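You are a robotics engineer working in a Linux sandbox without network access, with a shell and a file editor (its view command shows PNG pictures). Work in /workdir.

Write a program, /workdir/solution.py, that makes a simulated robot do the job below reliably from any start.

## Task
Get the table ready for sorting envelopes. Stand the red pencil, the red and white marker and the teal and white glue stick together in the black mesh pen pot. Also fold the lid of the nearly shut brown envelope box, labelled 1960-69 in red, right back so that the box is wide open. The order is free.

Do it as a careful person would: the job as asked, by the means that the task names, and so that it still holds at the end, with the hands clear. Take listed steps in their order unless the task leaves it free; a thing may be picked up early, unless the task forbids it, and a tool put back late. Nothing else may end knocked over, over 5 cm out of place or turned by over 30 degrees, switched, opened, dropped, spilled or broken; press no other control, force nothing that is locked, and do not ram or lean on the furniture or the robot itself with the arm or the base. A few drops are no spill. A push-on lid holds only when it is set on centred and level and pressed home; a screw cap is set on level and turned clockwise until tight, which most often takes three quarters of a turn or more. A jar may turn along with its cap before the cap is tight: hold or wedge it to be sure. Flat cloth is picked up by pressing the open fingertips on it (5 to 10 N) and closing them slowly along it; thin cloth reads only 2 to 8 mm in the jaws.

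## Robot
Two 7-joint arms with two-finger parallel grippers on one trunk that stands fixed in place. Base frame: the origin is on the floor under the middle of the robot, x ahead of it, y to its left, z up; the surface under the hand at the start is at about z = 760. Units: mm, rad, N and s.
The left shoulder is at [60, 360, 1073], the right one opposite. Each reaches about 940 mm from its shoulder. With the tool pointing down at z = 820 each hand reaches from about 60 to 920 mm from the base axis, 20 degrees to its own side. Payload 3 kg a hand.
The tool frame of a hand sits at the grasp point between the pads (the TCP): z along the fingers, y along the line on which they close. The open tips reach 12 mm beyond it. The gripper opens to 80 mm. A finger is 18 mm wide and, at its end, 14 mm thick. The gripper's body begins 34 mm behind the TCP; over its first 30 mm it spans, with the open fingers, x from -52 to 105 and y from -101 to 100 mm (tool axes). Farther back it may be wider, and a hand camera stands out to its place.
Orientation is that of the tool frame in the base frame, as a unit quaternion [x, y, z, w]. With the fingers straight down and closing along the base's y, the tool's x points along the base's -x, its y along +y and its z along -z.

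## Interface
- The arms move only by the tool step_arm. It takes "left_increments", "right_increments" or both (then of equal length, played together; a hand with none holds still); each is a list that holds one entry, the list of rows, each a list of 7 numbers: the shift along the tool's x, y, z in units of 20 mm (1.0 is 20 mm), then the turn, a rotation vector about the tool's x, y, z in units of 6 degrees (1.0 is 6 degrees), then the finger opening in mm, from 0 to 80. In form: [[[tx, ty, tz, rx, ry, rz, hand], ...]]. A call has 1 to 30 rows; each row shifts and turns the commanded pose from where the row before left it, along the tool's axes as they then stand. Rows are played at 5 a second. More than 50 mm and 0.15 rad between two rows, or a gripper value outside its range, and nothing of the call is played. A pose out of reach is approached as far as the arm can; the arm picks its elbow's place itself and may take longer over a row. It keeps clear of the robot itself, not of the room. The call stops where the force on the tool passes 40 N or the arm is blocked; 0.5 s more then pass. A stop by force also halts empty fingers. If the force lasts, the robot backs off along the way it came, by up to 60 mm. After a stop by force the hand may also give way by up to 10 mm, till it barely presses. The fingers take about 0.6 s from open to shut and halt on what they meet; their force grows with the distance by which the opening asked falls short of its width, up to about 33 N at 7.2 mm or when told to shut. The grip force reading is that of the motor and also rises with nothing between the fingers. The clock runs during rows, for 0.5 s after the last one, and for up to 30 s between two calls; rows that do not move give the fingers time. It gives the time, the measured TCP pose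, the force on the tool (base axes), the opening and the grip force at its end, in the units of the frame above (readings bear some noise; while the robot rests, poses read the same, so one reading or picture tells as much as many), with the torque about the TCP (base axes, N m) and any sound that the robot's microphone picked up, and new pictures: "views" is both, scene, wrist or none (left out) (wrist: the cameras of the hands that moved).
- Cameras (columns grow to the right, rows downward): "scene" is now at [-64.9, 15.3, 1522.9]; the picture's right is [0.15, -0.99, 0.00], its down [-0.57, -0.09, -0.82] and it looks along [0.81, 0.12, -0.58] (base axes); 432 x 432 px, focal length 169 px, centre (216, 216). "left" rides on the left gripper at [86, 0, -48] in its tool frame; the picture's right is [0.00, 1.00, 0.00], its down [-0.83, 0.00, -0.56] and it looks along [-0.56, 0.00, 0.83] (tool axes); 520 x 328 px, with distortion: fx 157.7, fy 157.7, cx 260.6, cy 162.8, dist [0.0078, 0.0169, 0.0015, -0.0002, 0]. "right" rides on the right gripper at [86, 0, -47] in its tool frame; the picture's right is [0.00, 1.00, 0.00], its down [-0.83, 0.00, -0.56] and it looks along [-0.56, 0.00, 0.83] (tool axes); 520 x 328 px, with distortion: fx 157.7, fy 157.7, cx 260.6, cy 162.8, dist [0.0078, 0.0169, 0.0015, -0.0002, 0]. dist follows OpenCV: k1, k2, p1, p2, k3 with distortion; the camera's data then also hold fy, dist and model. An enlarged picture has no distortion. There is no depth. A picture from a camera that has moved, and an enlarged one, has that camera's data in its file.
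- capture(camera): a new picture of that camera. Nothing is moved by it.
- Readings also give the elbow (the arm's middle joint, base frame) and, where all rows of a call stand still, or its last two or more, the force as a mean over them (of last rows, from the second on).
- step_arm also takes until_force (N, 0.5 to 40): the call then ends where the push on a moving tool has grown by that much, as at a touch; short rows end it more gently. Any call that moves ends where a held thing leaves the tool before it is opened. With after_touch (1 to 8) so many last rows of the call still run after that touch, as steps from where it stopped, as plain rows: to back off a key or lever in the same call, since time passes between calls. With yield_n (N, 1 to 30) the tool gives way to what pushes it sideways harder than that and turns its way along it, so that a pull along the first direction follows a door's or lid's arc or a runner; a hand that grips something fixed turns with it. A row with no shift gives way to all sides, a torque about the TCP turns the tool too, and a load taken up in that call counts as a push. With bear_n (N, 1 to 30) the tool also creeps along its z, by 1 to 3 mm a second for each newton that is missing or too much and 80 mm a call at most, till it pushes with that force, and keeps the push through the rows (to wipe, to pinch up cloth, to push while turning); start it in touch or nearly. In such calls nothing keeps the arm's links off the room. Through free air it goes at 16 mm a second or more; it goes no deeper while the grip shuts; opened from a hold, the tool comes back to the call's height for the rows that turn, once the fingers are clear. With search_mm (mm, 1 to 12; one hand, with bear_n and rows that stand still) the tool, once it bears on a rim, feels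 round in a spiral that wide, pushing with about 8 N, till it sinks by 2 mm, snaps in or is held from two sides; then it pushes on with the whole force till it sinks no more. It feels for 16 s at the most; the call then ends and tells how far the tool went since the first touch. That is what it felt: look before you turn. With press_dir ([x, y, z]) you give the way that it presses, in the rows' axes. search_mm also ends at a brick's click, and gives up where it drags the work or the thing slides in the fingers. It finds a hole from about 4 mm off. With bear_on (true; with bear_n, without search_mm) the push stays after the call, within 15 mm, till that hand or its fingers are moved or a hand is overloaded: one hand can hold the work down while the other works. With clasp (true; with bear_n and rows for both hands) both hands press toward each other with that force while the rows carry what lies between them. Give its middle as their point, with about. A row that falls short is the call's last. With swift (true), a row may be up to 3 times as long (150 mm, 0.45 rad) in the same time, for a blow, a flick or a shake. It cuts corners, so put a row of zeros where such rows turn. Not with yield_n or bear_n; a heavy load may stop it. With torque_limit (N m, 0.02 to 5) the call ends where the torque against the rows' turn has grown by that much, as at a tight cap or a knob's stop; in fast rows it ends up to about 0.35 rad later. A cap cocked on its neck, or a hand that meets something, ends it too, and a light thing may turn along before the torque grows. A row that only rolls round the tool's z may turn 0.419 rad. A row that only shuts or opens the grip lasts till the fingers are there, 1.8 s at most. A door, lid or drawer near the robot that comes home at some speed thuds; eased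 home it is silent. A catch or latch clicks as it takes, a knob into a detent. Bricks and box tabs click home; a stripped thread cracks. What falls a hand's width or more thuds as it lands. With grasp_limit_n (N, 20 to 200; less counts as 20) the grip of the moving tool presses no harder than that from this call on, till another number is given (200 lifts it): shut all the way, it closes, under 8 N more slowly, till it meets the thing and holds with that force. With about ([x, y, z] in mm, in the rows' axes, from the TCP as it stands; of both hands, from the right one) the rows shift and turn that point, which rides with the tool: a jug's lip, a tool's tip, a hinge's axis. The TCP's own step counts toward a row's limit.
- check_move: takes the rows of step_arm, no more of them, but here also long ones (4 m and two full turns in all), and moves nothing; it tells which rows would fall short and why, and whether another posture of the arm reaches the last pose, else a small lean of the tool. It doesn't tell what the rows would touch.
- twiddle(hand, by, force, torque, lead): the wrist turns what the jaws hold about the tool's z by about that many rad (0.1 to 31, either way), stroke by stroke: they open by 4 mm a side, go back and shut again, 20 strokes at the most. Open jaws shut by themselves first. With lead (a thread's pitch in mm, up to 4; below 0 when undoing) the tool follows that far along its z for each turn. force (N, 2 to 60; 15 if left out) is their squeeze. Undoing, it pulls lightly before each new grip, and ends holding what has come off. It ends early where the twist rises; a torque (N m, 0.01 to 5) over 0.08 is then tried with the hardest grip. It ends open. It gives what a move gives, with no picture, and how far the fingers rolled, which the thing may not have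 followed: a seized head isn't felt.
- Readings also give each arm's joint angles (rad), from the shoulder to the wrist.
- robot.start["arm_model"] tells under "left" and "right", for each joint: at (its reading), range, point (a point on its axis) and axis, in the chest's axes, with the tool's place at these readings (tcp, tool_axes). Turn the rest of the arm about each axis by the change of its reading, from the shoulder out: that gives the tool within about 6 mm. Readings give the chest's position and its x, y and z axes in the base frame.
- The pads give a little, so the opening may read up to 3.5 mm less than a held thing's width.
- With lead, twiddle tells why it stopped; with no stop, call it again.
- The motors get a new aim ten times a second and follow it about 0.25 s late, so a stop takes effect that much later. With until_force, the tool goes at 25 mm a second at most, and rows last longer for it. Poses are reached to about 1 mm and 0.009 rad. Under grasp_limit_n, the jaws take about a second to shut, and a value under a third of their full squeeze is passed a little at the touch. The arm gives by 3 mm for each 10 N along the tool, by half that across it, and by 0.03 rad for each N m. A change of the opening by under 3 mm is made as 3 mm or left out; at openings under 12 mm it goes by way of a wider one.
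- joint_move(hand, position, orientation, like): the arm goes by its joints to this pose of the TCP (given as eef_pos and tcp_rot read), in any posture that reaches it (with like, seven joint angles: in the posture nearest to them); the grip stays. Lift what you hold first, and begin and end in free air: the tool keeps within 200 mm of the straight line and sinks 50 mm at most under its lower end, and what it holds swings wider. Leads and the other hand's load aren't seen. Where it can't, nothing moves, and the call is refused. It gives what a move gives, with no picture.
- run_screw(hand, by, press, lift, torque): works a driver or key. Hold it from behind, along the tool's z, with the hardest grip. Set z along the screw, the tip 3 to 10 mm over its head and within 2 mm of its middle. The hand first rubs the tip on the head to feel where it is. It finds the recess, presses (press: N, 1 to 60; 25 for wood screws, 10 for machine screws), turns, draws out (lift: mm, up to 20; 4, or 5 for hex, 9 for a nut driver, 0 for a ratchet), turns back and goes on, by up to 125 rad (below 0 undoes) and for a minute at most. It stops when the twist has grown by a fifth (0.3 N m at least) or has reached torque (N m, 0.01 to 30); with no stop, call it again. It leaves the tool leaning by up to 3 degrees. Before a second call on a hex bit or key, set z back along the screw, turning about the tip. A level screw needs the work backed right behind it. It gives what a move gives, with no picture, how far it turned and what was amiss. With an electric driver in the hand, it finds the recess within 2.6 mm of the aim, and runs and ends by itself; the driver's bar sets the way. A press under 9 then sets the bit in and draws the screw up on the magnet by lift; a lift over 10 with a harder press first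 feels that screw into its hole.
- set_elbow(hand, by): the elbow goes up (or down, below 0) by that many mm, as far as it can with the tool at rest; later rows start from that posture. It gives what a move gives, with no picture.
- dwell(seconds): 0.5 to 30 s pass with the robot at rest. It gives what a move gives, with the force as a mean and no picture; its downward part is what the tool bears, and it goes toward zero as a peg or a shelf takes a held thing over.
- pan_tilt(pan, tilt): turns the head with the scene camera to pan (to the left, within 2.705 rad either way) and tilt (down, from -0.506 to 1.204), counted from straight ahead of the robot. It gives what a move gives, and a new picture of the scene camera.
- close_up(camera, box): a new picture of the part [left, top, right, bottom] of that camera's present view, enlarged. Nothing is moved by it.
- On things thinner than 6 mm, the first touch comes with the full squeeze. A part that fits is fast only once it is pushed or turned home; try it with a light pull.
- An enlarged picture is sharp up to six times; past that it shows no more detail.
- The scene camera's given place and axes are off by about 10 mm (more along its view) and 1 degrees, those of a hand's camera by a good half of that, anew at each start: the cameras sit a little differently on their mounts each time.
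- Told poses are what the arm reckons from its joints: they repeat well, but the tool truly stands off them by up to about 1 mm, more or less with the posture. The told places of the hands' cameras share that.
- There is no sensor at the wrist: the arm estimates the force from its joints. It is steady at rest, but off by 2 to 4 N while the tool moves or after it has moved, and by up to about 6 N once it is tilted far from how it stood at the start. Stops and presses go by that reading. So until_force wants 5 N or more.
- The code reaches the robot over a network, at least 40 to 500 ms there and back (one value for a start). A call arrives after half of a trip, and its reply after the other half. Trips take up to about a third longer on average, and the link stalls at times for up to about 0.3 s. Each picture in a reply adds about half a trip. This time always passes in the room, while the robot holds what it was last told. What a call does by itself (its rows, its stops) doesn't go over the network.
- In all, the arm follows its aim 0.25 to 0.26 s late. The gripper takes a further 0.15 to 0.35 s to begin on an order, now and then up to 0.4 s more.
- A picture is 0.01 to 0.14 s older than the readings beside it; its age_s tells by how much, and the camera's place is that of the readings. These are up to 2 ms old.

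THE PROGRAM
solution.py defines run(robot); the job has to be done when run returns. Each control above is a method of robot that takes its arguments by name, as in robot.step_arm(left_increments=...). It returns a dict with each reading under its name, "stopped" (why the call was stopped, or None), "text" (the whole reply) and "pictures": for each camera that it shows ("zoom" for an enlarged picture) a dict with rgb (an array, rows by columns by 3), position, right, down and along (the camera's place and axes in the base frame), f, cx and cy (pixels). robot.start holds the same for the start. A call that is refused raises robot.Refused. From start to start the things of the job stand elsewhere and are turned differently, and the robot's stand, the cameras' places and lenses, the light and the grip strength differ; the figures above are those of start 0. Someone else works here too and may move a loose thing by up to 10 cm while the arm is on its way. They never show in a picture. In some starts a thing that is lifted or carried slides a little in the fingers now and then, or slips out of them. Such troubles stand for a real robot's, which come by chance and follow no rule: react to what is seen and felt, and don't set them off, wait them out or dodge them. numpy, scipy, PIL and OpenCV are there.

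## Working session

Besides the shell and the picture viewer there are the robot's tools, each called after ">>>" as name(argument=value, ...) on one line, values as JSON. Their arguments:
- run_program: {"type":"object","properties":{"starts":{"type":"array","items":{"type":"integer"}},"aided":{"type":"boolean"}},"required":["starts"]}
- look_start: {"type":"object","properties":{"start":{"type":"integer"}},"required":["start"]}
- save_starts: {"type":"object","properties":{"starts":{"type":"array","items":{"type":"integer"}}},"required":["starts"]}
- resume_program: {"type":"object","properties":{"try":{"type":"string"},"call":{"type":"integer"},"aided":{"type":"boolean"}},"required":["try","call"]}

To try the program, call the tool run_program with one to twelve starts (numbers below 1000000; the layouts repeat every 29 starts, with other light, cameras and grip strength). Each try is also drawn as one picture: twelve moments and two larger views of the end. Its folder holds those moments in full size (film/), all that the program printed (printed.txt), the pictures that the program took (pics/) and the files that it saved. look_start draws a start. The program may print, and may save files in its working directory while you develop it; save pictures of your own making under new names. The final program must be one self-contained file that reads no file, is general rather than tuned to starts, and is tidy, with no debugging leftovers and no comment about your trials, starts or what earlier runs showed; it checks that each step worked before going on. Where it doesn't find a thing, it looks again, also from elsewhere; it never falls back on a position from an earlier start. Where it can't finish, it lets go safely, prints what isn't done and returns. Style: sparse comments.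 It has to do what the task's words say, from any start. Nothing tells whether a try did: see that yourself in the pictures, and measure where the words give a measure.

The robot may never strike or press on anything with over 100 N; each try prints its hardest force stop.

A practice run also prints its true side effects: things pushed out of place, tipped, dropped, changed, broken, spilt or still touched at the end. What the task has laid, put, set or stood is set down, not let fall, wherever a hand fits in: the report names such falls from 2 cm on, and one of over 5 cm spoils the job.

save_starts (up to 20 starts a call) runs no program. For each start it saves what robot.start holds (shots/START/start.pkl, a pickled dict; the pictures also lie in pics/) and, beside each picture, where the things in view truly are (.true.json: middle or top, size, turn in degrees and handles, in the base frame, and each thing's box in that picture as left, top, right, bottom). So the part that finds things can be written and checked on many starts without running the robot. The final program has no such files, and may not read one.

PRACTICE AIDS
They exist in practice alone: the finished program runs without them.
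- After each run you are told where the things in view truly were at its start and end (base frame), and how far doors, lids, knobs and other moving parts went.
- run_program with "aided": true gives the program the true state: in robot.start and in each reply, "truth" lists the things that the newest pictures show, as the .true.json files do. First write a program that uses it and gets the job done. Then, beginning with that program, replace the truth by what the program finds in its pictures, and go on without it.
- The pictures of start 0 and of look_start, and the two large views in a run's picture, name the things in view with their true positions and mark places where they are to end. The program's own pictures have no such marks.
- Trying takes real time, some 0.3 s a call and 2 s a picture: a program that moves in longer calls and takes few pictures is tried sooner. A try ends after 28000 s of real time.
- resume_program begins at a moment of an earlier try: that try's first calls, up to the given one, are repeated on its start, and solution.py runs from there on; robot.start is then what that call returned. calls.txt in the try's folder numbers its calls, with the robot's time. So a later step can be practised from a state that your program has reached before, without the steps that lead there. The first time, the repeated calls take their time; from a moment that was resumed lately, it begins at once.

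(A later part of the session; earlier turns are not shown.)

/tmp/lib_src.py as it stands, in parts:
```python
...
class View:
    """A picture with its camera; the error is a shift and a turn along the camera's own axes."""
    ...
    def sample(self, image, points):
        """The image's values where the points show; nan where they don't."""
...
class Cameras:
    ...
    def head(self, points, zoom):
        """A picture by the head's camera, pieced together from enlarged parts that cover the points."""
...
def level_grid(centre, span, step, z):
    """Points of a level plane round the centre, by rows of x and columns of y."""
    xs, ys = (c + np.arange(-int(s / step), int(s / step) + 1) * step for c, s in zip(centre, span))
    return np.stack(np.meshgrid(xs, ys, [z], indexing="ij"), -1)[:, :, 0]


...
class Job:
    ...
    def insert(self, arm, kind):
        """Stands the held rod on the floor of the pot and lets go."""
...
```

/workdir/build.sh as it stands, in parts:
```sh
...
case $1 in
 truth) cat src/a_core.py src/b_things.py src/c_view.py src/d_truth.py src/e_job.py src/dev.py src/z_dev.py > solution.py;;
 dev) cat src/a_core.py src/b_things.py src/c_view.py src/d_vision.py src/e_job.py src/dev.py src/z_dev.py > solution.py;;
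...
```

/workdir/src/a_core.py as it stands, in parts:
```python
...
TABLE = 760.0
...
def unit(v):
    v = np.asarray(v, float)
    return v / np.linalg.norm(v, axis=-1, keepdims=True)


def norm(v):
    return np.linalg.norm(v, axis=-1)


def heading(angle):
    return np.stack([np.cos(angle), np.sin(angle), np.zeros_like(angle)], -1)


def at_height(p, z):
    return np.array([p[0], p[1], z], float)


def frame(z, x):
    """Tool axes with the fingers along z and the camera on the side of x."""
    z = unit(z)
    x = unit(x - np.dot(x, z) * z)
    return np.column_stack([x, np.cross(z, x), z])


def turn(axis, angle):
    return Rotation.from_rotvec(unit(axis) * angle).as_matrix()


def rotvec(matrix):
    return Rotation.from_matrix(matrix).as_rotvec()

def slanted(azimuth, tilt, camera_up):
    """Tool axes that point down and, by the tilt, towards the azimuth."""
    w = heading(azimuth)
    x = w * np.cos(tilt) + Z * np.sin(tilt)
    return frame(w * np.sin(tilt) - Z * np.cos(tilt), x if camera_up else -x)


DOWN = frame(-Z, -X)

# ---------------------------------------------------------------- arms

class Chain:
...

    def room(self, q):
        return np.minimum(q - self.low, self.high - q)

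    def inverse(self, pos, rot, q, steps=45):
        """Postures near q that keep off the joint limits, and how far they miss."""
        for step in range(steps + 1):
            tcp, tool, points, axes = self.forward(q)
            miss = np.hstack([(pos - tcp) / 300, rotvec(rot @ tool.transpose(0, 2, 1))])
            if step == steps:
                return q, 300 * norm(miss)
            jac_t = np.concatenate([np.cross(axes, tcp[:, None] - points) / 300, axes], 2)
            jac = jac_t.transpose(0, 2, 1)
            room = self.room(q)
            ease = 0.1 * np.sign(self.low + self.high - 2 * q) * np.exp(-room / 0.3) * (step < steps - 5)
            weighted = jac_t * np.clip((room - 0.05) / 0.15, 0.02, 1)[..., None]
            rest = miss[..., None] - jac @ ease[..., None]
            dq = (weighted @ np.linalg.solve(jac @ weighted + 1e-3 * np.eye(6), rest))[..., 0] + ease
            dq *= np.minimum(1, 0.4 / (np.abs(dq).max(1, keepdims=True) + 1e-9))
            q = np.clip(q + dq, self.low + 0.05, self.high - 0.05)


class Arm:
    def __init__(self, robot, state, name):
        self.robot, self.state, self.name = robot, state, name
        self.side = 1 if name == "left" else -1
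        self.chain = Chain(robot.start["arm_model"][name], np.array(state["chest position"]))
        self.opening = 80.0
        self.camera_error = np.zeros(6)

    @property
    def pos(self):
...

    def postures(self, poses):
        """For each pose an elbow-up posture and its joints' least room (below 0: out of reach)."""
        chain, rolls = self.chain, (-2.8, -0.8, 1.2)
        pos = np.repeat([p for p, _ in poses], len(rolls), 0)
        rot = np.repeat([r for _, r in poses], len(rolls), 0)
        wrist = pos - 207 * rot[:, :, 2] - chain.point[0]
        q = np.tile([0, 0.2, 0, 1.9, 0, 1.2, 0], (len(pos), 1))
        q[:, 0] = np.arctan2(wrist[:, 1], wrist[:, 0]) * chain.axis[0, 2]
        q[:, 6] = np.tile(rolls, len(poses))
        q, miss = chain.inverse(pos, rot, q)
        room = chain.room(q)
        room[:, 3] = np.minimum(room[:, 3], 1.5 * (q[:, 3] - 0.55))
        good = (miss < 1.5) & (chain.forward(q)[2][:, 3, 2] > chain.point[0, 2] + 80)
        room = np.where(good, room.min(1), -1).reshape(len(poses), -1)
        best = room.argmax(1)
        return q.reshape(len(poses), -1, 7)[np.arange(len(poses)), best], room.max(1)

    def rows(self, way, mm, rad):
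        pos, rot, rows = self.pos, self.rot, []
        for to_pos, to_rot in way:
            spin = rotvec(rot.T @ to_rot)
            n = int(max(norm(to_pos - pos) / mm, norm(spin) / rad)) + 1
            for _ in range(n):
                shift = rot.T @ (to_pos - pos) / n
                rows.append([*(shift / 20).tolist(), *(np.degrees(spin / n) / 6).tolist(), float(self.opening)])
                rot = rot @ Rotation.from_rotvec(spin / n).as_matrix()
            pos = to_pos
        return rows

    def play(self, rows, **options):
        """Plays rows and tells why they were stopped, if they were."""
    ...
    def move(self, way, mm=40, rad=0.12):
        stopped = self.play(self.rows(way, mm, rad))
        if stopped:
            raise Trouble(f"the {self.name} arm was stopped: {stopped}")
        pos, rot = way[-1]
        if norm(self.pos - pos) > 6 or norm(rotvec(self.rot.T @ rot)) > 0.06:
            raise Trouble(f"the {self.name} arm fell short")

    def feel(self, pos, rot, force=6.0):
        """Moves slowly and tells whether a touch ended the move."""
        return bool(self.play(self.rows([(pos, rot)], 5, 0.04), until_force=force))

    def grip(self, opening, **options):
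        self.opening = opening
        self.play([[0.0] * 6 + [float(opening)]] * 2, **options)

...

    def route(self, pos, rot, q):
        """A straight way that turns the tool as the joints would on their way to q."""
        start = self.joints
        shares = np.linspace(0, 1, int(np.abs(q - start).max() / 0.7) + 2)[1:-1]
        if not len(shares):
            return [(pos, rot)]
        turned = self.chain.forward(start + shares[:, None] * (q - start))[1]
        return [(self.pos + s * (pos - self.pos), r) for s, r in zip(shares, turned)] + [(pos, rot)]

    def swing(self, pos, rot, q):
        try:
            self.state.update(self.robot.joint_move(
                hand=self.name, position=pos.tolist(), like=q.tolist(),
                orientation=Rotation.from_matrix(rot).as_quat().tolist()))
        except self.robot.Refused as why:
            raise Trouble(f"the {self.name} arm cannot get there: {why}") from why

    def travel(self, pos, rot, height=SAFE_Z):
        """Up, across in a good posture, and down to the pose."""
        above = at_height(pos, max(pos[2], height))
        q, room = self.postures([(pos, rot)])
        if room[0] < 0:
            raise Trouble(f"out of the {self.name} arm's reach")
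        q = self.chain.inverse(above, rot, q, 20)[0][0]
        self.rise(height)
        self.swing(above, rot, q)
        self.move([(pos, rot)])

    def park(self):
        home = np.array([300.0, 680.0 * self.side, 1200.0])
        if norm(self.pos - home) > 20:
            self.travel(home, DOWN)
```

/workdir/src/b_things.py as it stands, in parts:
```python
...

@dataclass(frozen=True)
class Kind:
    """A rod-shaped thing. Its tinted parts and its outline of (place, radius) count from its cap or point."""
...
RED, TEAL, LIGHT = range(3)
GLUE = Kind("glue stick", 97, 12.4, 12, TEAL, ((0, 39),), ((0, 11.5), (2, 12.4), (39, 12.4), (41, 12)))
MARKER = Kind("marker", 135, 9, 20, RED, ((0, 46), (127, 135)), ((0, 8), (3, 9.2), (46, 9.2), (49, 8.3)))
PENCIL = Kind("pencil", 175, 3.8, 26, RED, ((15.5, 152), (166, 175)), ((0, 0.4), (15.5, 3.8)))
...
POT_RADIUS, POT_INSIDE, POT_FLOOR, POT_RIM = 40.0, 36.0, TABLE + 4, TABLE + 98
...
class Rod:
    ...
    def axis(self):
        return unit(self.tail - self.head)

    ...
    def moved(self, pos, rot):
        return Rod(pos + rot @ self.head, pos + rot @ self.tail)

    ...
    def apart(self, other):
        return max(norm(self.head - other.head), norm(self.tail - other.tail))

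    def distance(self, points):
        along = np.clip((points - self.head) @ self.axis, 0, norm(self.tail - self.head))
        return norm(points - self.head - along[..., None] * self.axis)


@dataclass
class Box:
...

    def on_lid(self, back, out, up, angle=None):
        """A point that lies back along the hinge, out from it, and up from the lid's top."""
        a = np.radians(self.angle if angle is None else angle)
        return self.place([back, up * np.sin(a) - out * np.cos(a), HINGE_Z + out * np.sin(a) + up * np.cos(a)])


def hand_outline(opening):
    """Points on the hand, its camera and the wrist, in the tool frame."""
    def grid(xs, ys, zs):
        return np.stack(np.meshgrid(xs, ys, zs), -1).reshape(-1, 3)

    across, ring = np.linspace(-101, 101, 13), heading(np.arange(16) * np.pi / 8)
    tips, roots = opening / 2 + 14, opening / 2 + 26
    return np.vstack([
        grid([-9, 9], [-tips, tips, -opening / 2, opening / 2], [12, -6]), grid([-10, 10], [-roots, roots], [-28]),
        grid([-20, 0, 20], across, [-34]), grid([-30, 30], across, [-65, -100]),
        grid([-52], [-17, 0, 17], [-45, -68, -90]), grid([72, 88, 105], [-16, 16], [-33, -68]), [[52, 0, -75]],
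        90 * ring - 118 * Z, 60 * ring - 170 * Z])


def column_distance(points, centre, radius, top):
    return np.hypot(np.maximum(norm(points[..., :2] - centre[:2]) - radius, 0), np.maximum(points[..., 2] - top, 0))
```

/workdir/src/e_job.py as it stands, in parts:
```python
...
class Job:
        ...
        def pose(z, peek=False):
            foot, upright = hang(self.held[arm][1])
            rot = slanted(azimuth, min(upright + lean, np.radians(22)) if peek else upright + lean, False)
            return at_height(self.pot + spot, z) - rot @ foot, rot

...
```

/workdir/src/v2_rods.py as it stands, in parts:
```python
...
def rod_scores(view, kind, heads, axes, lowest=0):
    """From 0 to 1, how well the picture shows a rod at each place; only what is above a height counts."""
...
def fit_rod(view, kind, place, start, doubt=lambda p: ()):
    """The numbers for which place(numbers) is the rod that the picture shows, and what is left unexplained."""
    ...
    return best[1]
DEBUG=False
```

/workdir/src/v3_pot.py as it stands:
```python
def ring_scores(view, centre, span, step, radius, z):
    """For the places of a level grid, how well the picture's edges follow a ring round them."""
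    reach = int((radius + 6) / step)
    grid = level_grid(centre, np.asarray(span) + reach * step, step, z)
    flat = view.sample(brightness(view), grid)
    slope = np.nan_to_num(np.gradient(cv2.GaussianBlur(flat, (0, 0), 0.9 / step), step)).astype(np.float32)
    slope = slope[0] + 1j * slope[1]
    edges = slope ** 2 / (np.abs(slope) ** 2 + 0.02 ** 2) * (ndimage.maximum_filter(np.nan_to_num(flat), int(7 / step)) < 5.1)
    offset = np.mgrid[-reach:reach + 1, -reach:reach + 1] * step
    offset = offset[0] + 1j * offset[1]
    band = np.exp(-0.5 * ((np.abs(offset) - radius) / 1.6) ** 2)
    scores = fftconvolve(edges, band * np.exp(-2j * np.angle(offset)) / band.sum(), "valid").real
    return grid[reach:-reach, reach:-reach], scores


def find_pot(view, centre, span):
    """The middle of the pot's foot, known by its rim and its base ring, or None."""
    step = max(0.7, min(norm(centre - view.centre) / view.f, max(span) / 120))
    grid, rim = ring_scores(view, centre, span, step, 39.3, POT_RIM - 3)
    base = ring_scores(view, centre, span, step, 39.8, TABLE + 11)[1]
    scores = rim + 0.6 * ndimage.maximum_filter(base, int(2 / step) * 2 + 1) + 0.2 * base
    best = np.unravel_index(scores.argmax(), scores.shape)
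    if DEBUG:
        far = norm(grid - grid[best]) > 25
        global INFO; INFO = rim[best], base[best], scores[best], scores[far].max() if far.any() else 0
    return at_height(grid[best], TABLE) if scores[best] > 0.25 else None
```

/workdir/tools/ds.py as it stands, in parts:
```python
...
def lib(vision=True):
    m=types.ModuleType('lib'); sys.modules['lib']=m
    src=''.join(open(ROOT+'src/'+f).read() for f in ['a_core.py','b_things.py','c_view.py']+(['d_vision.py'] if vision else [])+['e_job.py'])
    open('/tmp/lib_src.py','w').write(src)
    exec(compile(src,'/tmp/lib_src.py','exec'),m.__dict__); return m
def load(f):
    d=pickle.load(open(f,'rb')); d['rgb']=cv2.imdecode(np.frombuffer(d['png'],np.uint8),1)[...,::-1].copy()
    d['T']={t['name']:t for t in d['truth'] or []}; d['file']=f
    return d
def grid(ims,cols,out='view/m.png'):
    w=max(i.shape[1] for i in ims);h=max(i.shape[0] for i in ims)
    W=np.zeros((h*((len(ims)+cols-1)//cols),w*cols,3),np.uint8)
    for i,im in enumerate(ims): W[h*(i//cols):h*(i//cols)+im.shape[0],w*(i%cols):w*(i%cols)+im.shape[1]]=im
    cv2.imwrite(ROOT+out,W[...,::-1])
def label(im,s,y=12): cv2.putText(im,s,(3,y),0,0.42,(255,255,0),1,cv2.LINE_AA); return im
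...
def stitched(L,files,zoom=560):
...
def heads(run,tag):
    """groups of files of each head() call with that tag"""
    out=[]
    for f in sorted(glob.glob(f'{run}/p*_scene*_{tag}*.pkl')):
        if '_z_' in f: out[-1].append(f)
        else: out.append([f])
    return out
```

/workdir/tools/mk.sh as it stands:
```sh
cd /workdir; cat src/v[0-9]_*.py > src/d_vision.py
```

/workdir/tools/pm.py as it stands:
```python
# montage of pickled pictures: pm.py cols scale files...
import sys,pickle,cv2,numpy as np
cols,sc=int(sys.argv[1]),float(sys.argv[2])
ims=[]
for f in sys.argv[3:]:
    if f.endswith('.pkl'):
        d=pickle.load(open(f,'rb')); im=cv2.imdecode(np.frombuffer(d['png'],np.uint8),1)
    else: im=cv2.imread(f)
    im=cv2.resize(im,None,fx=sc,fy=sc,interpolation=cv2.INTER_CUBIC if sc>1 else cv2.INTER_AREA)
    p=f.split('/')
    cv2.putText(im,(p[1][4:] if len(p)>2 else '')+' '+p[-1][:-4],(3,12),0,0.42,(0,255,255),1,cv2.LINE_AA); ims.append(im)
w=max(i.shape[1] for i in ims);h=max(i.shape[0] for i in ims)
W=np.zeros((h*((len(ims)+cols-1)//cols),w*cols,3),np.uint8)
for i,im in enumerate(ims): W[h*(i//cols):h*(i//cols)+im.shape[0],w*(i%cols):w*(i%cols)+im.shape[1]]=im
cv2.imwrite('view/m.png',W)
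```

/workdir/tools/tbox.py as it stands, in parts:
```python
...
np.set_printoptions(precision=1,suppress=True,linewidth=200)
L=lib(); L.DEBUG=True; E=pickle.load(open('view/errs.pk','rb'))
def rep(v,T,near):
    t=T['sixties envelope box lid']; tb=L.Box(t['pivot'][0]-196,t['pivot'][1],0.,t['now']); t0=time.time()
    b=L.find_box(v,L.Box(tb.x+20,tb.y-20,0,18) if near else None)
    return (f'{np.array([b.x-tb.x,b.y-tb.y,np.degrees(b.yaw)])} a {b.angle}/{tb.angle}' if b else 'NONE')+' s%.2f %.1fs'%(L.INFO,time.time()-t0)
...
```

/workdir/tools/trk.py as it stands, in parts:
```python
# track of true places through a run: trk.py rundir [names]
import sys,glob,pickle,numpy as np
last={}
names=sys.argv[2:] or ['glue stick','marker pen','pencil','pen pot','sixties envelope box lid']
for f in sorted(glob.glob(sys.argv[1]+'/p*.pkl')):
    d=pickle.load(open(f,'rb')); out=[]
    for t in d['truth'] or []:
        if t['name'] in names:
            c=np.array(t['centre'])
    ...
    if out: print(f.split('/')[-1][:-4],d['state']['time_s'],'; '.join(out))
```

View /workdir/view/m.png

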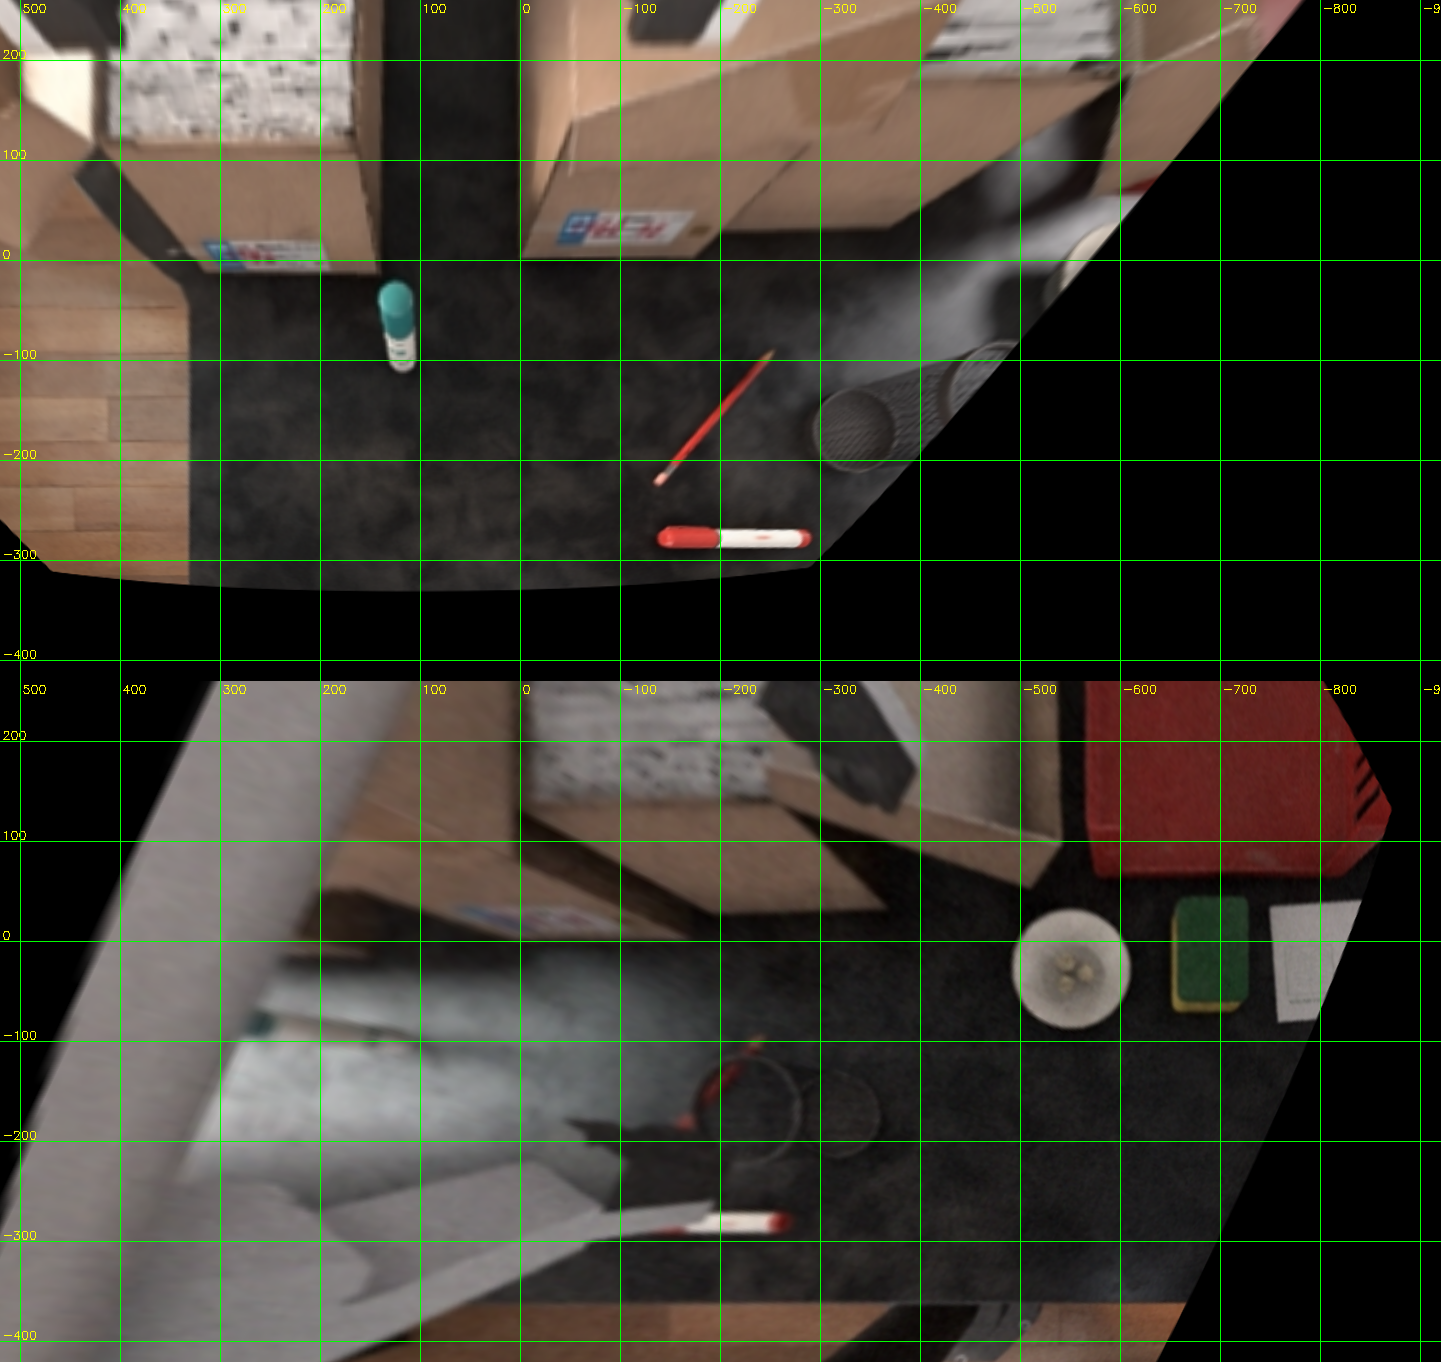

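```bash
cd /workdir && cat > /tmp/g.py <<'E'
import sys; sys.path.insert(0,'tools')
from ds import *
L=lib(); E=pickle.load(open('view/errs.pk','rb'))
ims=[]
for r in ['runs/011_start0','runs/013_start3','runs/013_start5','runs/013_start9','runs/013_start11','runs/012_start26','runs/013_start12','runs/012_start4']:
    v,T=stitched(L,heads(r,'survey')[0])
    piv=np.array(T['sixties envelope box lid']['pivot'])-[196,0,0]
    g=L.level_grid(piv+[-160,-200,0],(260,720),2.0,760.)
    out=None
    for f in [sorted(glob.glob(r+'/p*_left_calibrate.pkl'))[1],sorted(glob.glob(r+'/p*_right_calibrate.pkl'))[1]]:
        d=load(f); v=L.View(d,E[r,d['cam']])
        im=np.nan_to_num(v.sample(v.rgb.astype(np.float32),g)).astype(np.uint8)[::-1,::-1].copy()
        if out is None: out=im
        else: out[:,330:]=im[:,330:]
    im=out
    for x in range(-400,101,100): cv2.line(im,(0,(100-x)//2),(1440,(100-x)//2),(0,255,0),1); cv2.putText(im,str(x),(2,(100-x)//2-2),0,0.35,(255,255,0))
    for y in range(-900,501,100): cv2.line(im,((520-y)//2,0),((520-y)//2,680),(0,255,0),1); cv2.putText(im,str(y),((520-y)//2+1,12),0,0.35,(255,255,0))
    ims.append(label(im,r+str(piv),240))
grid(ims,2)
E
python /tmp/g.py
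```

```text
(no output)
```

View /workdir/view/m.png

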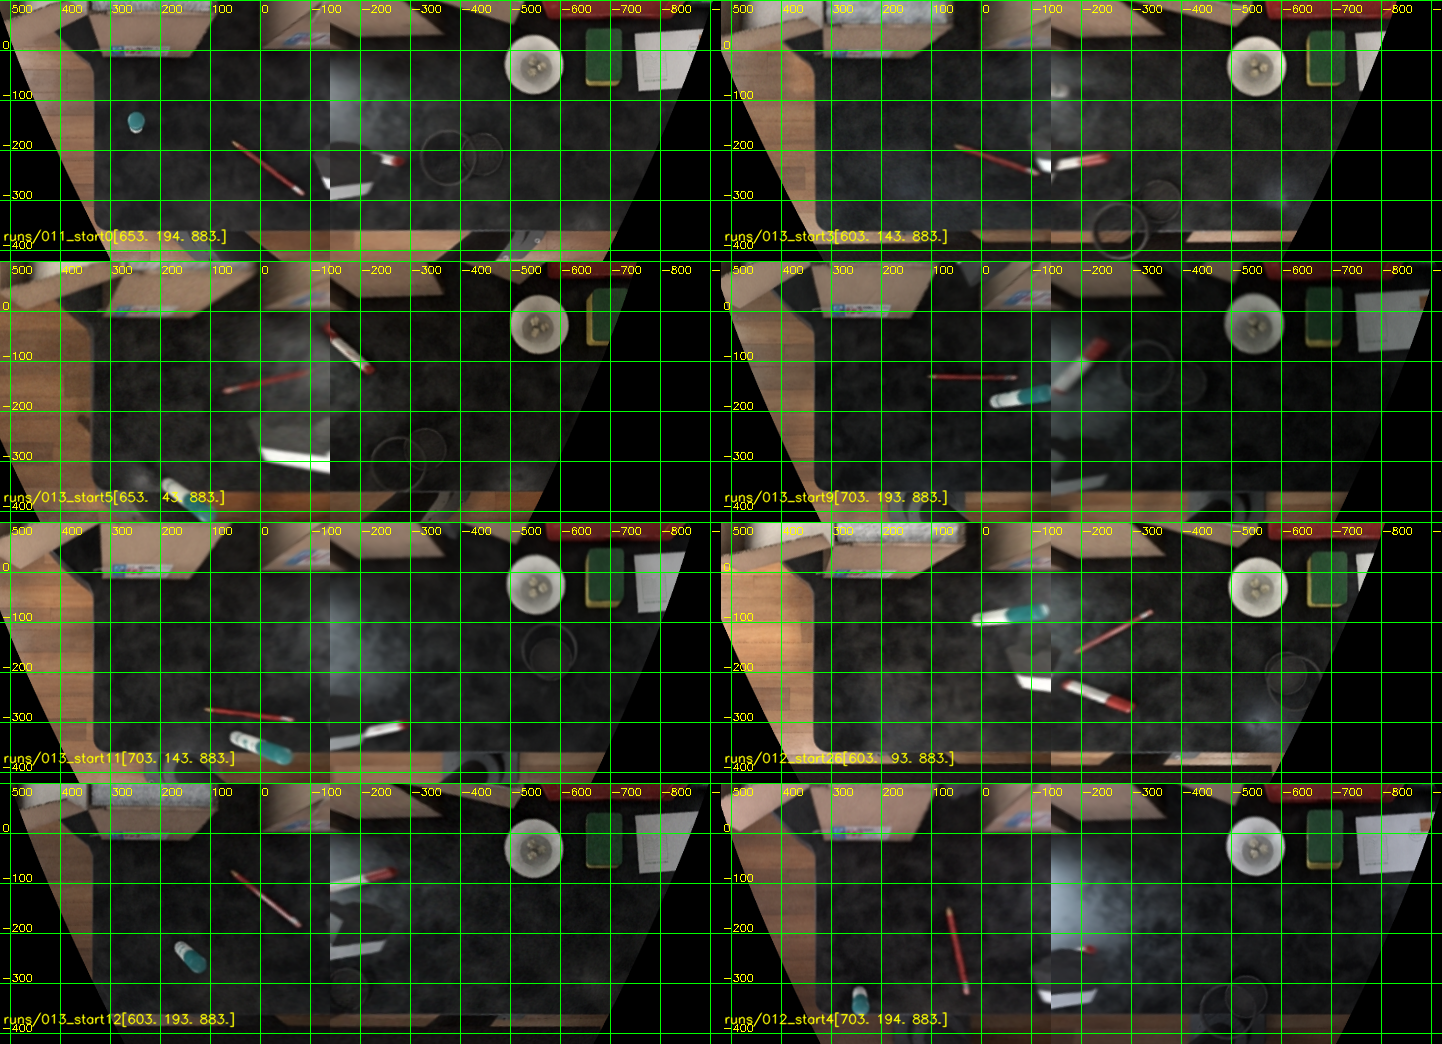

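```bash
cd /workdir && mkdir -p old && cp -r src old/src1 && python - <<'E'
import re
s=open('src/a_core.py').read()
a=s.index('def at_height'); b=s.index('def frame')
s=s[:a]+'''def at_height(p, z):
    return np.asarray(p, float) * [1, 1, 0] + np.multiply.outer(z, Z)


def circle(step):
    """Angles all the way round, so many degrees apart."""
    return np.radians(np.arange(0, 360, step))


def segment_distance(points, start, end):
    span = end - start
    share = np.clip((points - start) @ span / max(span @ span, 1e-6), 0, 1)
    return norm(points - start - share[..., None] * span)


'''+s[b:]
s=s.replace('''    """Tool axes with the fingers along z and the camera on the side of x."""
''','')
a=s.index('def slanted'); b=s.index('# ---------------------------------------------------------------- arms')
s=s[:a]+'''def slanted(azimuth, tilt):
    """Tool axes with the camera on the side of the azimuth; the fingers point down and, by the tilt, to that side."""
    angles = np.stack(np.broadcast_arrays(azimuth, -np.asarray(tilt)), -1)
    return Rotation.from_euler("ZY", angles).as_matrix() * [1, -1, -1]


def bearing(rot):
    """The azimuth and the tilt of slanted tool axes."""
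    return np.arctan2(rot[..., 0, 1], -rot[..., 1, 1]), np.arctan2(rot[..., 2, 0], -rot[..., 2, 2])


'''+s[b:]
s=s.replace('''        """Postures near q that keep off the joint limits, and how far they miss."""
''','''        """Postures near q, and their joints' least room: below 0 where they miss or the elbow hangs."""
''')
s=s.replace('''            if step == steps:
                return q, 300 * norm(miss)
            jac_t = np.concatenate([np.cross(axes, tcp[:, None] - points) / 300, axes], 2)
            jac = jac_t.transpose(0, 2, 1)
            room = self.room(q)
''','''            room = np.minimum(q - self.low, self.high - q)
            if step == steps:
                good = (300 * norm(miss) < 1.5) & (points[:, 3, 2] > self.point[0, 2] + 80)
                return q, np.where(good, np.minimum(room.min(1), 1.5 * (q[:, 3] - 0.55)), -1)
            jac_t = np.concatenate([np.cross(axes, tcp[:, None] - points) / 300, axes], 2)
            jac = jac_t.transpose(0, 2, 1)
''')
s=s.replace('''    def room(self, q):
        return np.minimum(q - self.low, self.high - q)

''','')
s=s.replace('''        self.camera_error = np.zeros(6)
''','''        self.camera_error = np.zeros(6)
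        self.kind = self.held = None
''')
a=s.index('    def postures'); b=s.index('    def rows')
s=s[:a]+'''    def postures(self, pos, rot):
        """For each pose the posture with the most room in its joints, and that room."""
        chain, rolls = self.chain, (-2.8, -0.8, 1.2)
        pos = np.repeat(np.broadcast_to(pos, (len(rot), 3)), len(rolls), 0)
        rot = np.repeat(rot, len(rolls), 0)
        wrist = pos - 207 * rot[:, :, 2] - chain.point[0]
        q = np.tile([0, 0.2, 0, 1.9, 0, 1.2, 0], (len(pos), 1))
        q[:, 0] = np.arctan2(wrist[:, 1], wrist[:, 0]) * chain.axis[0, 2]
        q[:, 6] = np.resize(rolls, len(q))
        q, room = chain.inverse(pos, rot, q)
        best = room.reshape(-1, len(rolls)).argmax(1) + np.arange(0, len(q), len(rolls))
        return q[best], room[best]

'''+s[b:]
a=s.index('    def feel'); b=s.index('    def grip')
s=s[:a]+'''    def feel(self, pos, rot, force=6.0, mm=5.0):
        """Moves slowly and tells whether a touch ended the move."""
        return bool(self.play(self.rows([(pos, rot)], mm, 0.04), until_force=force))

    def settle(self, pos, rot, last):
        """Feels its way down to a pose, the last millimetres at a creep."""
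        return self.feel(pos + last * Z, rot) or self.feel(pos, rot, mm=1.2)

'''+s[b:]
s=s.replace('''    def grip(self, opening, **options):
        self.opening = opening
        self.play([[0.0] * 6 + [float(opening)]] * 2, **options)''','''    def grip(self, opening):
        self.opening = opening
        self.play([[0.0] * 6 + [float(opening)]] * 2)''')
a=s.index('    def route'); b=s.index('    def swing')
s=s[:a]+s[b:]
s=s.replace("q, room = self.postures([(pos, rot)])","q, room = self.postures(pos, rot[None])")
s=s.replace("self.travel(home, DOWN)","self.travel(home, slanted(np.pi, 0))")
open('src/a_core.py','w').write(s)

s=open('src/b_things.py').read()
s=s.replace('''GLUE = Kind("glue stick", 97, 12.4, 12,''','''GLUE = Kind("glue stick", 97, 12.4, 13,''')
a=s.index('    def distance(self, points):'); b=s.index('@dataclass\nclass Box')
s=s[:a]+'''    def distance(self, points):
        """How far the points lie beside it, seen from above."""
        return segment_distance(points[..., :2], self.head[:2], self.tail[:2])


'''+s[b:]
s=s.replace('''    def on_lid(''','''    def local(self, points):
        return np.moveaxis((points - [self.x, self.y, 0]) @ turn(Z, self.yaw), -1, 0)

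    def on_lid(''')
a=s.index('def hand_outline')
s=s[:a]+'''def hand_outline(opening):
    """Points on the fingers, the hand, its camera and the wrist, in the tool frame."""
    def grid(xs, ys, zs):
        return np.stack(np.meshgrid(xs, ys, zs), -1).reshape(-1, 3)

    across, ring = np.linspace(-101, 101, 17), heading(circle(22.5))
    fingers = [grid([-9, 0, 9], np.outer([1, -1], [opening / 2, opening / 2 + thick]), [z])
               for z, thick in ((12, 14), (3, 14), (-5.5, 14), (-8, 17.5), (-13, 20), (-19, 23), (-28, 26))]
    return np.vstack([
        *fingers, grid([-20, 0, 20], across, [-34]), grid([-30, 30], across, [-65, -100]),
        grid([-52], [-17, 0, 17], [-45, -68, -90]), grid([72, 88, 105], [-16, 0, 16], [-33, -68]), [[52, 0, -75]],
        90 * ring - 118 * Z, 60 * ring - 170 * Z])


def placed(points, pos, rot):
    """Points of the tool frame in the base frame, for each of many poses."""
    return pos[:, None] + points @ rot.transpose(0, 2, 1)


class Desk:
    """What is known of the table top. Its edges and the row of things at its back count from the box's hinge."""
    FRONT, LEFT = -362, 330
    BACK_ROW = ((-9, -201, 190, 190), (-15, 135, 520, 190), (24, -1300, -201, 190), (-90, -1300, -488, 45))

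    def __init__(self):
        self.box = self.pot = self.taken = None
        self.rods, self.inside = {}, {}

    def blocks(self, points, without):
        """For each thing: how far the points lie beside it, and how high it is."""
        x, y, _ = self.box.local(points)
        for front, right, left, height in self.BACK_ROW if self.box not in without else ():
            yield np.hypot(np.maximum(front - x, 0), y - np.clip(y, right, left)), TABLE + height
        for kind, rod in self.rods.items():
            if kind not in without:
                yield rod.distance(points) - kind.radius, TABLE + (kind.length if rod.standing else 2 * kind.radius)
        if self.pot is not None:
            yield norm((points - self.pot)[..., :2]) - POT_RADIUS, POT_RIM + 3
            for kind, top in self.inside.items():
                yield Rod(self.pot, top).distance(points) - kind.radius, top[2]

    def clearance(self, pos, rot, opening, without=()):
        """The hand's least distance from the things, for each pose."""
        points = placed(hand_outline(opening), pos, rot)
        return np.min([np.hypot(np.maximum(beside, 0), np.maximum(points[..., 2] - top, 0)).min(1)
                       for beside, top in self.blocks(points, without)], 0)

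    def ground(self, points, margin):
        """The height of what stands under the points, or within the margin beside them."""
        return np.max([np.where(beside <= margin, top, TABLE) for beside, top in self.blocks(points, ())], 0)

    def from_edge(self, points):
        x, y, _ = self.box.local(points)
        return np.minimum(x - self.FRONT, self.LEFT - y)

    def room(self, points, without=()):
        """How far the points lie from the things and from the table's edges."""
        return np.min([self.from_edge(points)] + [beside for beside, _ in self.blocks(points, without)], 0)

    def holds(self, points, margin):
        """Whether the points lie over the front part of the table."""
        return (self.from_edge(points) > -margin) & (self.box.local(points)[0] < 25 + margin)
'''
open('src/b_things.py','w').write(s)

s=open('src/v3_pot.py').read()
s=s.replace("(ndimage.maximum_filter(np.nan_to_num(flat), int(7 / step)) < 5.1)","(np.nan_to_num(flat) < np.log(170))")
s=s.replace('''    scores = fftconvolve(edges, band * np.exp(-2j * np.angle(offset)) / band.sum(), "valid").real
    return grid[reach:-reach, reach:-reach], scores
''','''    scores = fftconvolve(edges, band * np.exp(-2j * np.angle(offset)), "valid").real
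    seen = fftconvolve(np.isfinite(flat), band, "valid")
    return grid[reach:-reach, reach:-reach], scores / np.maximum(seen, 0.35 * band.sum())
''')
s=s.replace("scores[best] > 0.25","scores[best] > 0.6")
s+='''

def pot_in_place(view, pot):
    """Whether what shows of the rim is where it belongs."""
    grid, rim = ring_scores(view, pot, (20, 20), 0.7, 39.3, POT_RIM - 3)
    near = norm((grid - pot)[..., :2]) < 7
    if DEBUG: global INFO; INFO = rim[near].max(), rim[~near].max(), *(grid.reshape(-1,3)[rim.argmax()] - pot)[:2]
    return rim[near].max() > max(0.2, 0.8 * rim[~near].max())


def marks_in_pot(view, pot, z):
    """A level grid over the pot, its points' distance from the middle, and where it shows red, teal and white."""
    grid = level_grid(pot, (70, 70), 1, z)
    red, teal, light = np.moveaxis(np.nan_to_num(view.sample(view.tints, grid)), -1, 0)
    out = norm((grid - pot)[..., :2])
    return grid, out, (red > 0.4, teal > 0.4, light > np.percentile(light[out < 30], 25) + 1)


def taken_places(view, pot):
    """The points of the pot's mouth under which something stands."""
    grid, out, marks = marks_in_pot(view, pot, POT_RIM + 3)
    return grid[ndimage.binary_opening(np.any(marks, 0), iterations=2) & (out < POT_INSIDE)]


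def find_in_pot(view, kind, pot):
    """The top of such a rod if it stands in the pot, else None. A thick one shows as a disc, the pencil as a line."""
    if kind is PENCIL:
        feet = level_grid(pot, (32, 32), 4, POT_FLOOR).reshape(-1, 3)
        feet = feet[norm((feet - pot)[:, :2]) < 33]
        rests = at_height(pot + np.multiply.outer([33, 24], heading(circle(6))).reshape(-1, 3), POT_RIM)
        axes = unit(rests[:, None] - feet).reshape(-1, 3)
        feet = np.tile(feet, (len(rests), 1))
        tops = feet + kind.length * axes
        scores = np.maximum(rod_scores(view, kind, feet, axes, TABLE + 60), rod_scores(view, kind, tops, -axes, TABLE + 60))
        if DEBUG: global INFO; INFO = scores.max()
        return tops[scores.argmax()] if scores.max() > 0.5 else None
    grid, out, marks = marks_in_pot(view, pot, POT_FLOOR + kind.length)
    discs = [marks[kind.tint]] + [marks[LIGHT]] * (kind is GLUE)
    size = np.max([ndimage.distance_transform_edt(ndimage.binary_fill_holes(disc)) for disc in discs], 0)
    size *= out < (32 if kind is GLUE else 52)
    if DEBUG: INFO = size.max()
    return grid[np.unravel_index(size.argmax(), size.shape)] if size.max() > 0.78 * kind.radius else None
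'''
open('src/v3_pot.py','w').write(s)

s=open('src/v2_rods.py').read()
s=s.replace('DEBUG=False\n','')
s+='''

def find_held(view, kind, held, pos, rot):
    """How the rod sits in the tool frame: it may have swung about the pads, or slid along or across itself."""
    ways = np.array([held.axis, np.cross(Y, held.axis)])

    def shifted(p):
        return held.moved(np.asarray(p[1:]) @ ways, np.eye(3)).moved(0, turn(Y, np.radians(p[0])))

    def doubt(p):
        return (np.asarray(p) / [25, 25, 4]).T

    guesses = np.mgrid[-40:41:2.5, -30:31:2, -8:9:4].reshape(3, -1).T
    spins = Rotation.from_rotvec(np.radians(guesses[:, :1]) * Y)
    scores = rod_scores(view, kind, pos + spins.apply(held.head + guesses[:, 1:] @ ways) @ rot.T,
                        spins.apply(held.axis) @ rot.T)
    start = guesses[(scores - 0.03 * norm(doubt(guesses).T)).argmax()]
    numbers = fit_rod(view, kind, lambda p: shifted(p).moved(pos, rot), start, doubt)[0]
    if DEBUG: global INFO; INFO = *start, *numbers, scores.max()
    return shifted(numbers)
DEBUG=False
'''
open('src/v2_rods.py','w').write(s)
E
sh tools/mk.sh; sed -i "s/+\['e_job.py'\]//" tools/ds.py
cat > tools/tin.py <<'E'
import sys,time,re; sys.path.insert(0,'tools')
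from ds import *
np.set_printoptions(precision=2,suppress=True,linewidth=200)
L=lib(); L.DEBUG=True; E=pickle.load(open('view/errs.pk','rb'))
K={'glue':(L.GLUE,'glue stick'),'marker':(L.MARKER,'marker pen'),'pencil':(L.PENCIL,'pencil')}
res={(k,i):[] for k in K for i in (0,1)}; bad=[]; ts=[]
for r in sys.argv[1:]:
    for f in sorted(glob.glob(f'{r}/p*z_inspectpot.pkl'))[:9]:
        d=load(f)
        if 'pen pot' not in d['T']: continue
        err=d['err'][d['cam']] if d['err'][d['cam']].any() else E[r,d['cam']]
        v=L.View(d,err); c=np.array(d['T']['pen pot']['centre']); p=L.find_pot(v,c,(45,45))
        if p is None: print(f,'no pot',L.INFO); continue
        for k,(kind,name) in K.items():
            t=d['T'].get(name); ins=int(bool(t and np.linalg.norm((np.array(t['centre'])-c)[:2])<45 and t['centre'][2]>795))
            t0=time.time(); top=L.find_in_pot(v,kind,p); ts.append(time.time()-t0); res[k,ins].append(L.INFO)
            if (top is not None)!=ins: print(f,k,ins,L.INFO); bad.append(f)
for k,a in res.items(): a=np.sort(a); print(k,len(a),a[:5] if k[1] else a[-5:])
print(max(ts)); open('view/bad.txt','w').write(' '.join(bad))
E
python tools/tin.py runs/011* runs/012* runs/013*
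```

```text
runs/011_start0/p067_left_z_inspectpot.pkl pencil 0 0.6599736983959492
runs/011_start0/p126_right_z_inspectpot.pkl pencil 0 0.6600000124711257
runs/012_start1/p067_left_z_inspectpot.pkl pencil 0 0.6600000124711257
runs/012_start1/p130_left_z_inspectpot.pkl marker 0 8.48528137423857
runs/012_start1/p130_left_z_inspectpot.pkl pencil 0 0.6704141368086521
runs/012_start1/p133_left_z_inspectpot.pkl marker 0 8.54400374531753
runs/012_start1/p133_left_z_inspectpot.pkl pencil 0 0.6600000124711257
runs/012_start1/p209_left_z_inspectpot.pkl marker 0 8.06225774829855
runs/012_start1/p209_left_z_inspectpot.pkl pencil 0 0.6600000124711257
runs/012_start1/p285_left_z_inspectpot.pkl marker 0 8.06225774829855
runs/012_start1/p285_left_z_inspectpot.pkl pencil 0 0.6600000124711257
runs/012_start1/p361_left_z_inspectpot.pkl marker 0 8.0
runs/012_start1/p361_left_z_inspectpot.pkl pencil 0 0.6600000124711257
runs/012_start1/p437_left_z_inspectpot.pkl marker 0 8.246211251235321
runs/012_start1/p437_left_z_inspectpot.pkl pencil 0 0.6600000124711257
runs/012_start1/p471_right_z_inspectpot.pkl marker 0 8.48528137423857
runs/012_start13/p065_right_z_inspectpot.pkl pencil 0 0.6459859591263991
runs/012_start13/p122_right_z_inspectpot.pkl pencil 0 0.7250531658530235
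runs/012_start15/p069_right_z_inspectpot.pkl pencil 0 0.6600000124711257
runs/012_start15/p175_left_z_inspectpot.pkl pencil 0 0.6298943409552941
runs/012_start15/p217_left_z_inspectpot.pkl pencil 0 0.6597562019641583
runs/012_start15/p265_right_z_inspectpot.pkl pencil 0 0.6600000124711257
runs/012_start26/p065_right_z_inspectpot.pkl pencil 0 0.6600000124711257
runs/012_start26/p119_right_z_inspectpot.pkl pencil 0 0.6600000124711257
runs/012_start4/p107_right_z_inspectpot.pkl pencil 0 0.6058988351088304
runs/012_start4/p163_right_z_inspectpot.pkl pencil 0 0.7363113656640053
runs/012_start4/p187_right_z_inspectpot.pkl pencil 0 0.7483212998280159
runs/012_start4/p214_right_z_inspectpot.pkl pencil 0 0.7331282902795535
runs/012_start4/p241_right_z_inspectpot.pkl pencil 0 0.6669389896667921
runs/012_start4/p268_right_z_inspectpot.pkl pencil 0 0.6964226020070222
runs/012_start4/p295_right_z_inspectpot.pkl pencil 0 0.7284977816618405
runs/013_start10/p065_right_z_inspectpot.pkl pencil 0 0.6600000124711257
runs/013_start10/p128_right_z_inspectpot.pkl pencil 0 0.6539622226013587
runs/013_start11/p065_right_z_inspectpot.pkl pencil 0 0.5043485476420476
runs/013_start11/p119_right_z_inspectpot.pkl pencil 0 0.6736094725819733
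runs/013_start12/p067_right_z_inspectpot.pkl pencil 0 0.6600000124711257
runs/013_start12/p142_right_z_inspectpot.pkl pencil 0 0.6318836736564453
runs/013_start20/p066_left_z_inspectpot.pkl pencil 0 0.531234700863178
runs/013_start20/p128_right_z_inspectpot.pkl pencil 0 0.7055482317621891
runs/013_start20/p150_left_z_inspectpot.pkl pencil 0 0.7606156409933017
runs/013_start20/p179_right_z_inspectpot.pkl pencil 0 0.7027424192199341
runs/013_start25/p067_left_z_inspectpot.pkl pencil 0 0.5186325183281532
runs/013_start25/p124_right_z_inspectpot.pkl pencil 0 0.6539194033696101
runs/013_start6/p067_left_z_inspectpot.pkl pencil 0 0.5978212805894706
runs/013_start6/p126_right_z_inspectpot.pkl pencil 0 0.7877291336655616
runs/013_start7/p069_right_z_inspectpot.pkl pencil 0 0.5901858439812293
runs/013_start7/p123_right_z_inspectpot.pkl pencil 0 0.6976423212541982
runs/013_start9/p074_left_z_inspectpot.pkl pencil 0 0.6062222113976112
runs/013_start9/p130_right_z_inspectpot.pkl pencil 0 0.6600000124711257
runs/013_start9/p149_left_z_inspectpot.pkl pencil 0 0.6614544376730919
runs/013_start9/p162_right_z_inspectpot.pkl pencil 0 0.6600000124711257
runs/013_start9/p175_right_z_inspectpot.pkl pencil 0 0.6600000124711257
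runs/013_start9/p188_right_z_inspectpot.pkl pencil 0 0.6600000124711257
runs/013_start9/p201_right_z_inspectpot.pkl pencil 0 0.6600000124711257
runs/013_start9/p214_right_z_inspectpot.pkl pencil 0 0.6718384966254234
('glue', 0) 52 [0. 0. 0. 0. 7.]
('glue', 1) 60 [10.   10.05 10.05 10.2  10.2 ]
('marker', 0) 63 [8.06 8.25 8.49 8.49 8.54]
('marker', 1) 49 [7.62 7.81 8.25 8.25 8.25]
('pencil', 0) 96 [0.73 0.74 0.75 0.76 0.79]
('pencil', 1) 16 [0.66 0.86 0.86 0.91 0.92]
0.39038801193237305
```

```bash
cd /workdir && python tools/pm.py 3 1 runs/012_start1/p130_left_z_inspectpot.pkl runs/012_start1/p471_right_z_inspectpot.pkl $(for r in 011_start0 012_start13 012_start26 013_start12 013_start20 013_start25 012_start15; do ls runs/$r/p*z_inspectpot.pkl | tail -1; done); python tools/trk.py runs/012_start1 'marker pen' | head
```

```text
p000_left_ 0.0 marker [433, -65, 769] y-97.0 t0 
p101_left_z_lookagain-marker 163.2 marker [430, -33, 768] y-94.0 t145 
p114_left_z_checkhold 177.4 marker [431, -33, 798] y-94.0 t147 
p118_left_z_followpot 185.0 marker [369, -213, 950] y149.0 t118 
p130_left_z_inspectpot 201.1 marker [366, -215, 822] y147.0 t112 
p471_right_z_inspectpot 581.2 marker [368, -213, 822] y151.0 t113 
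```

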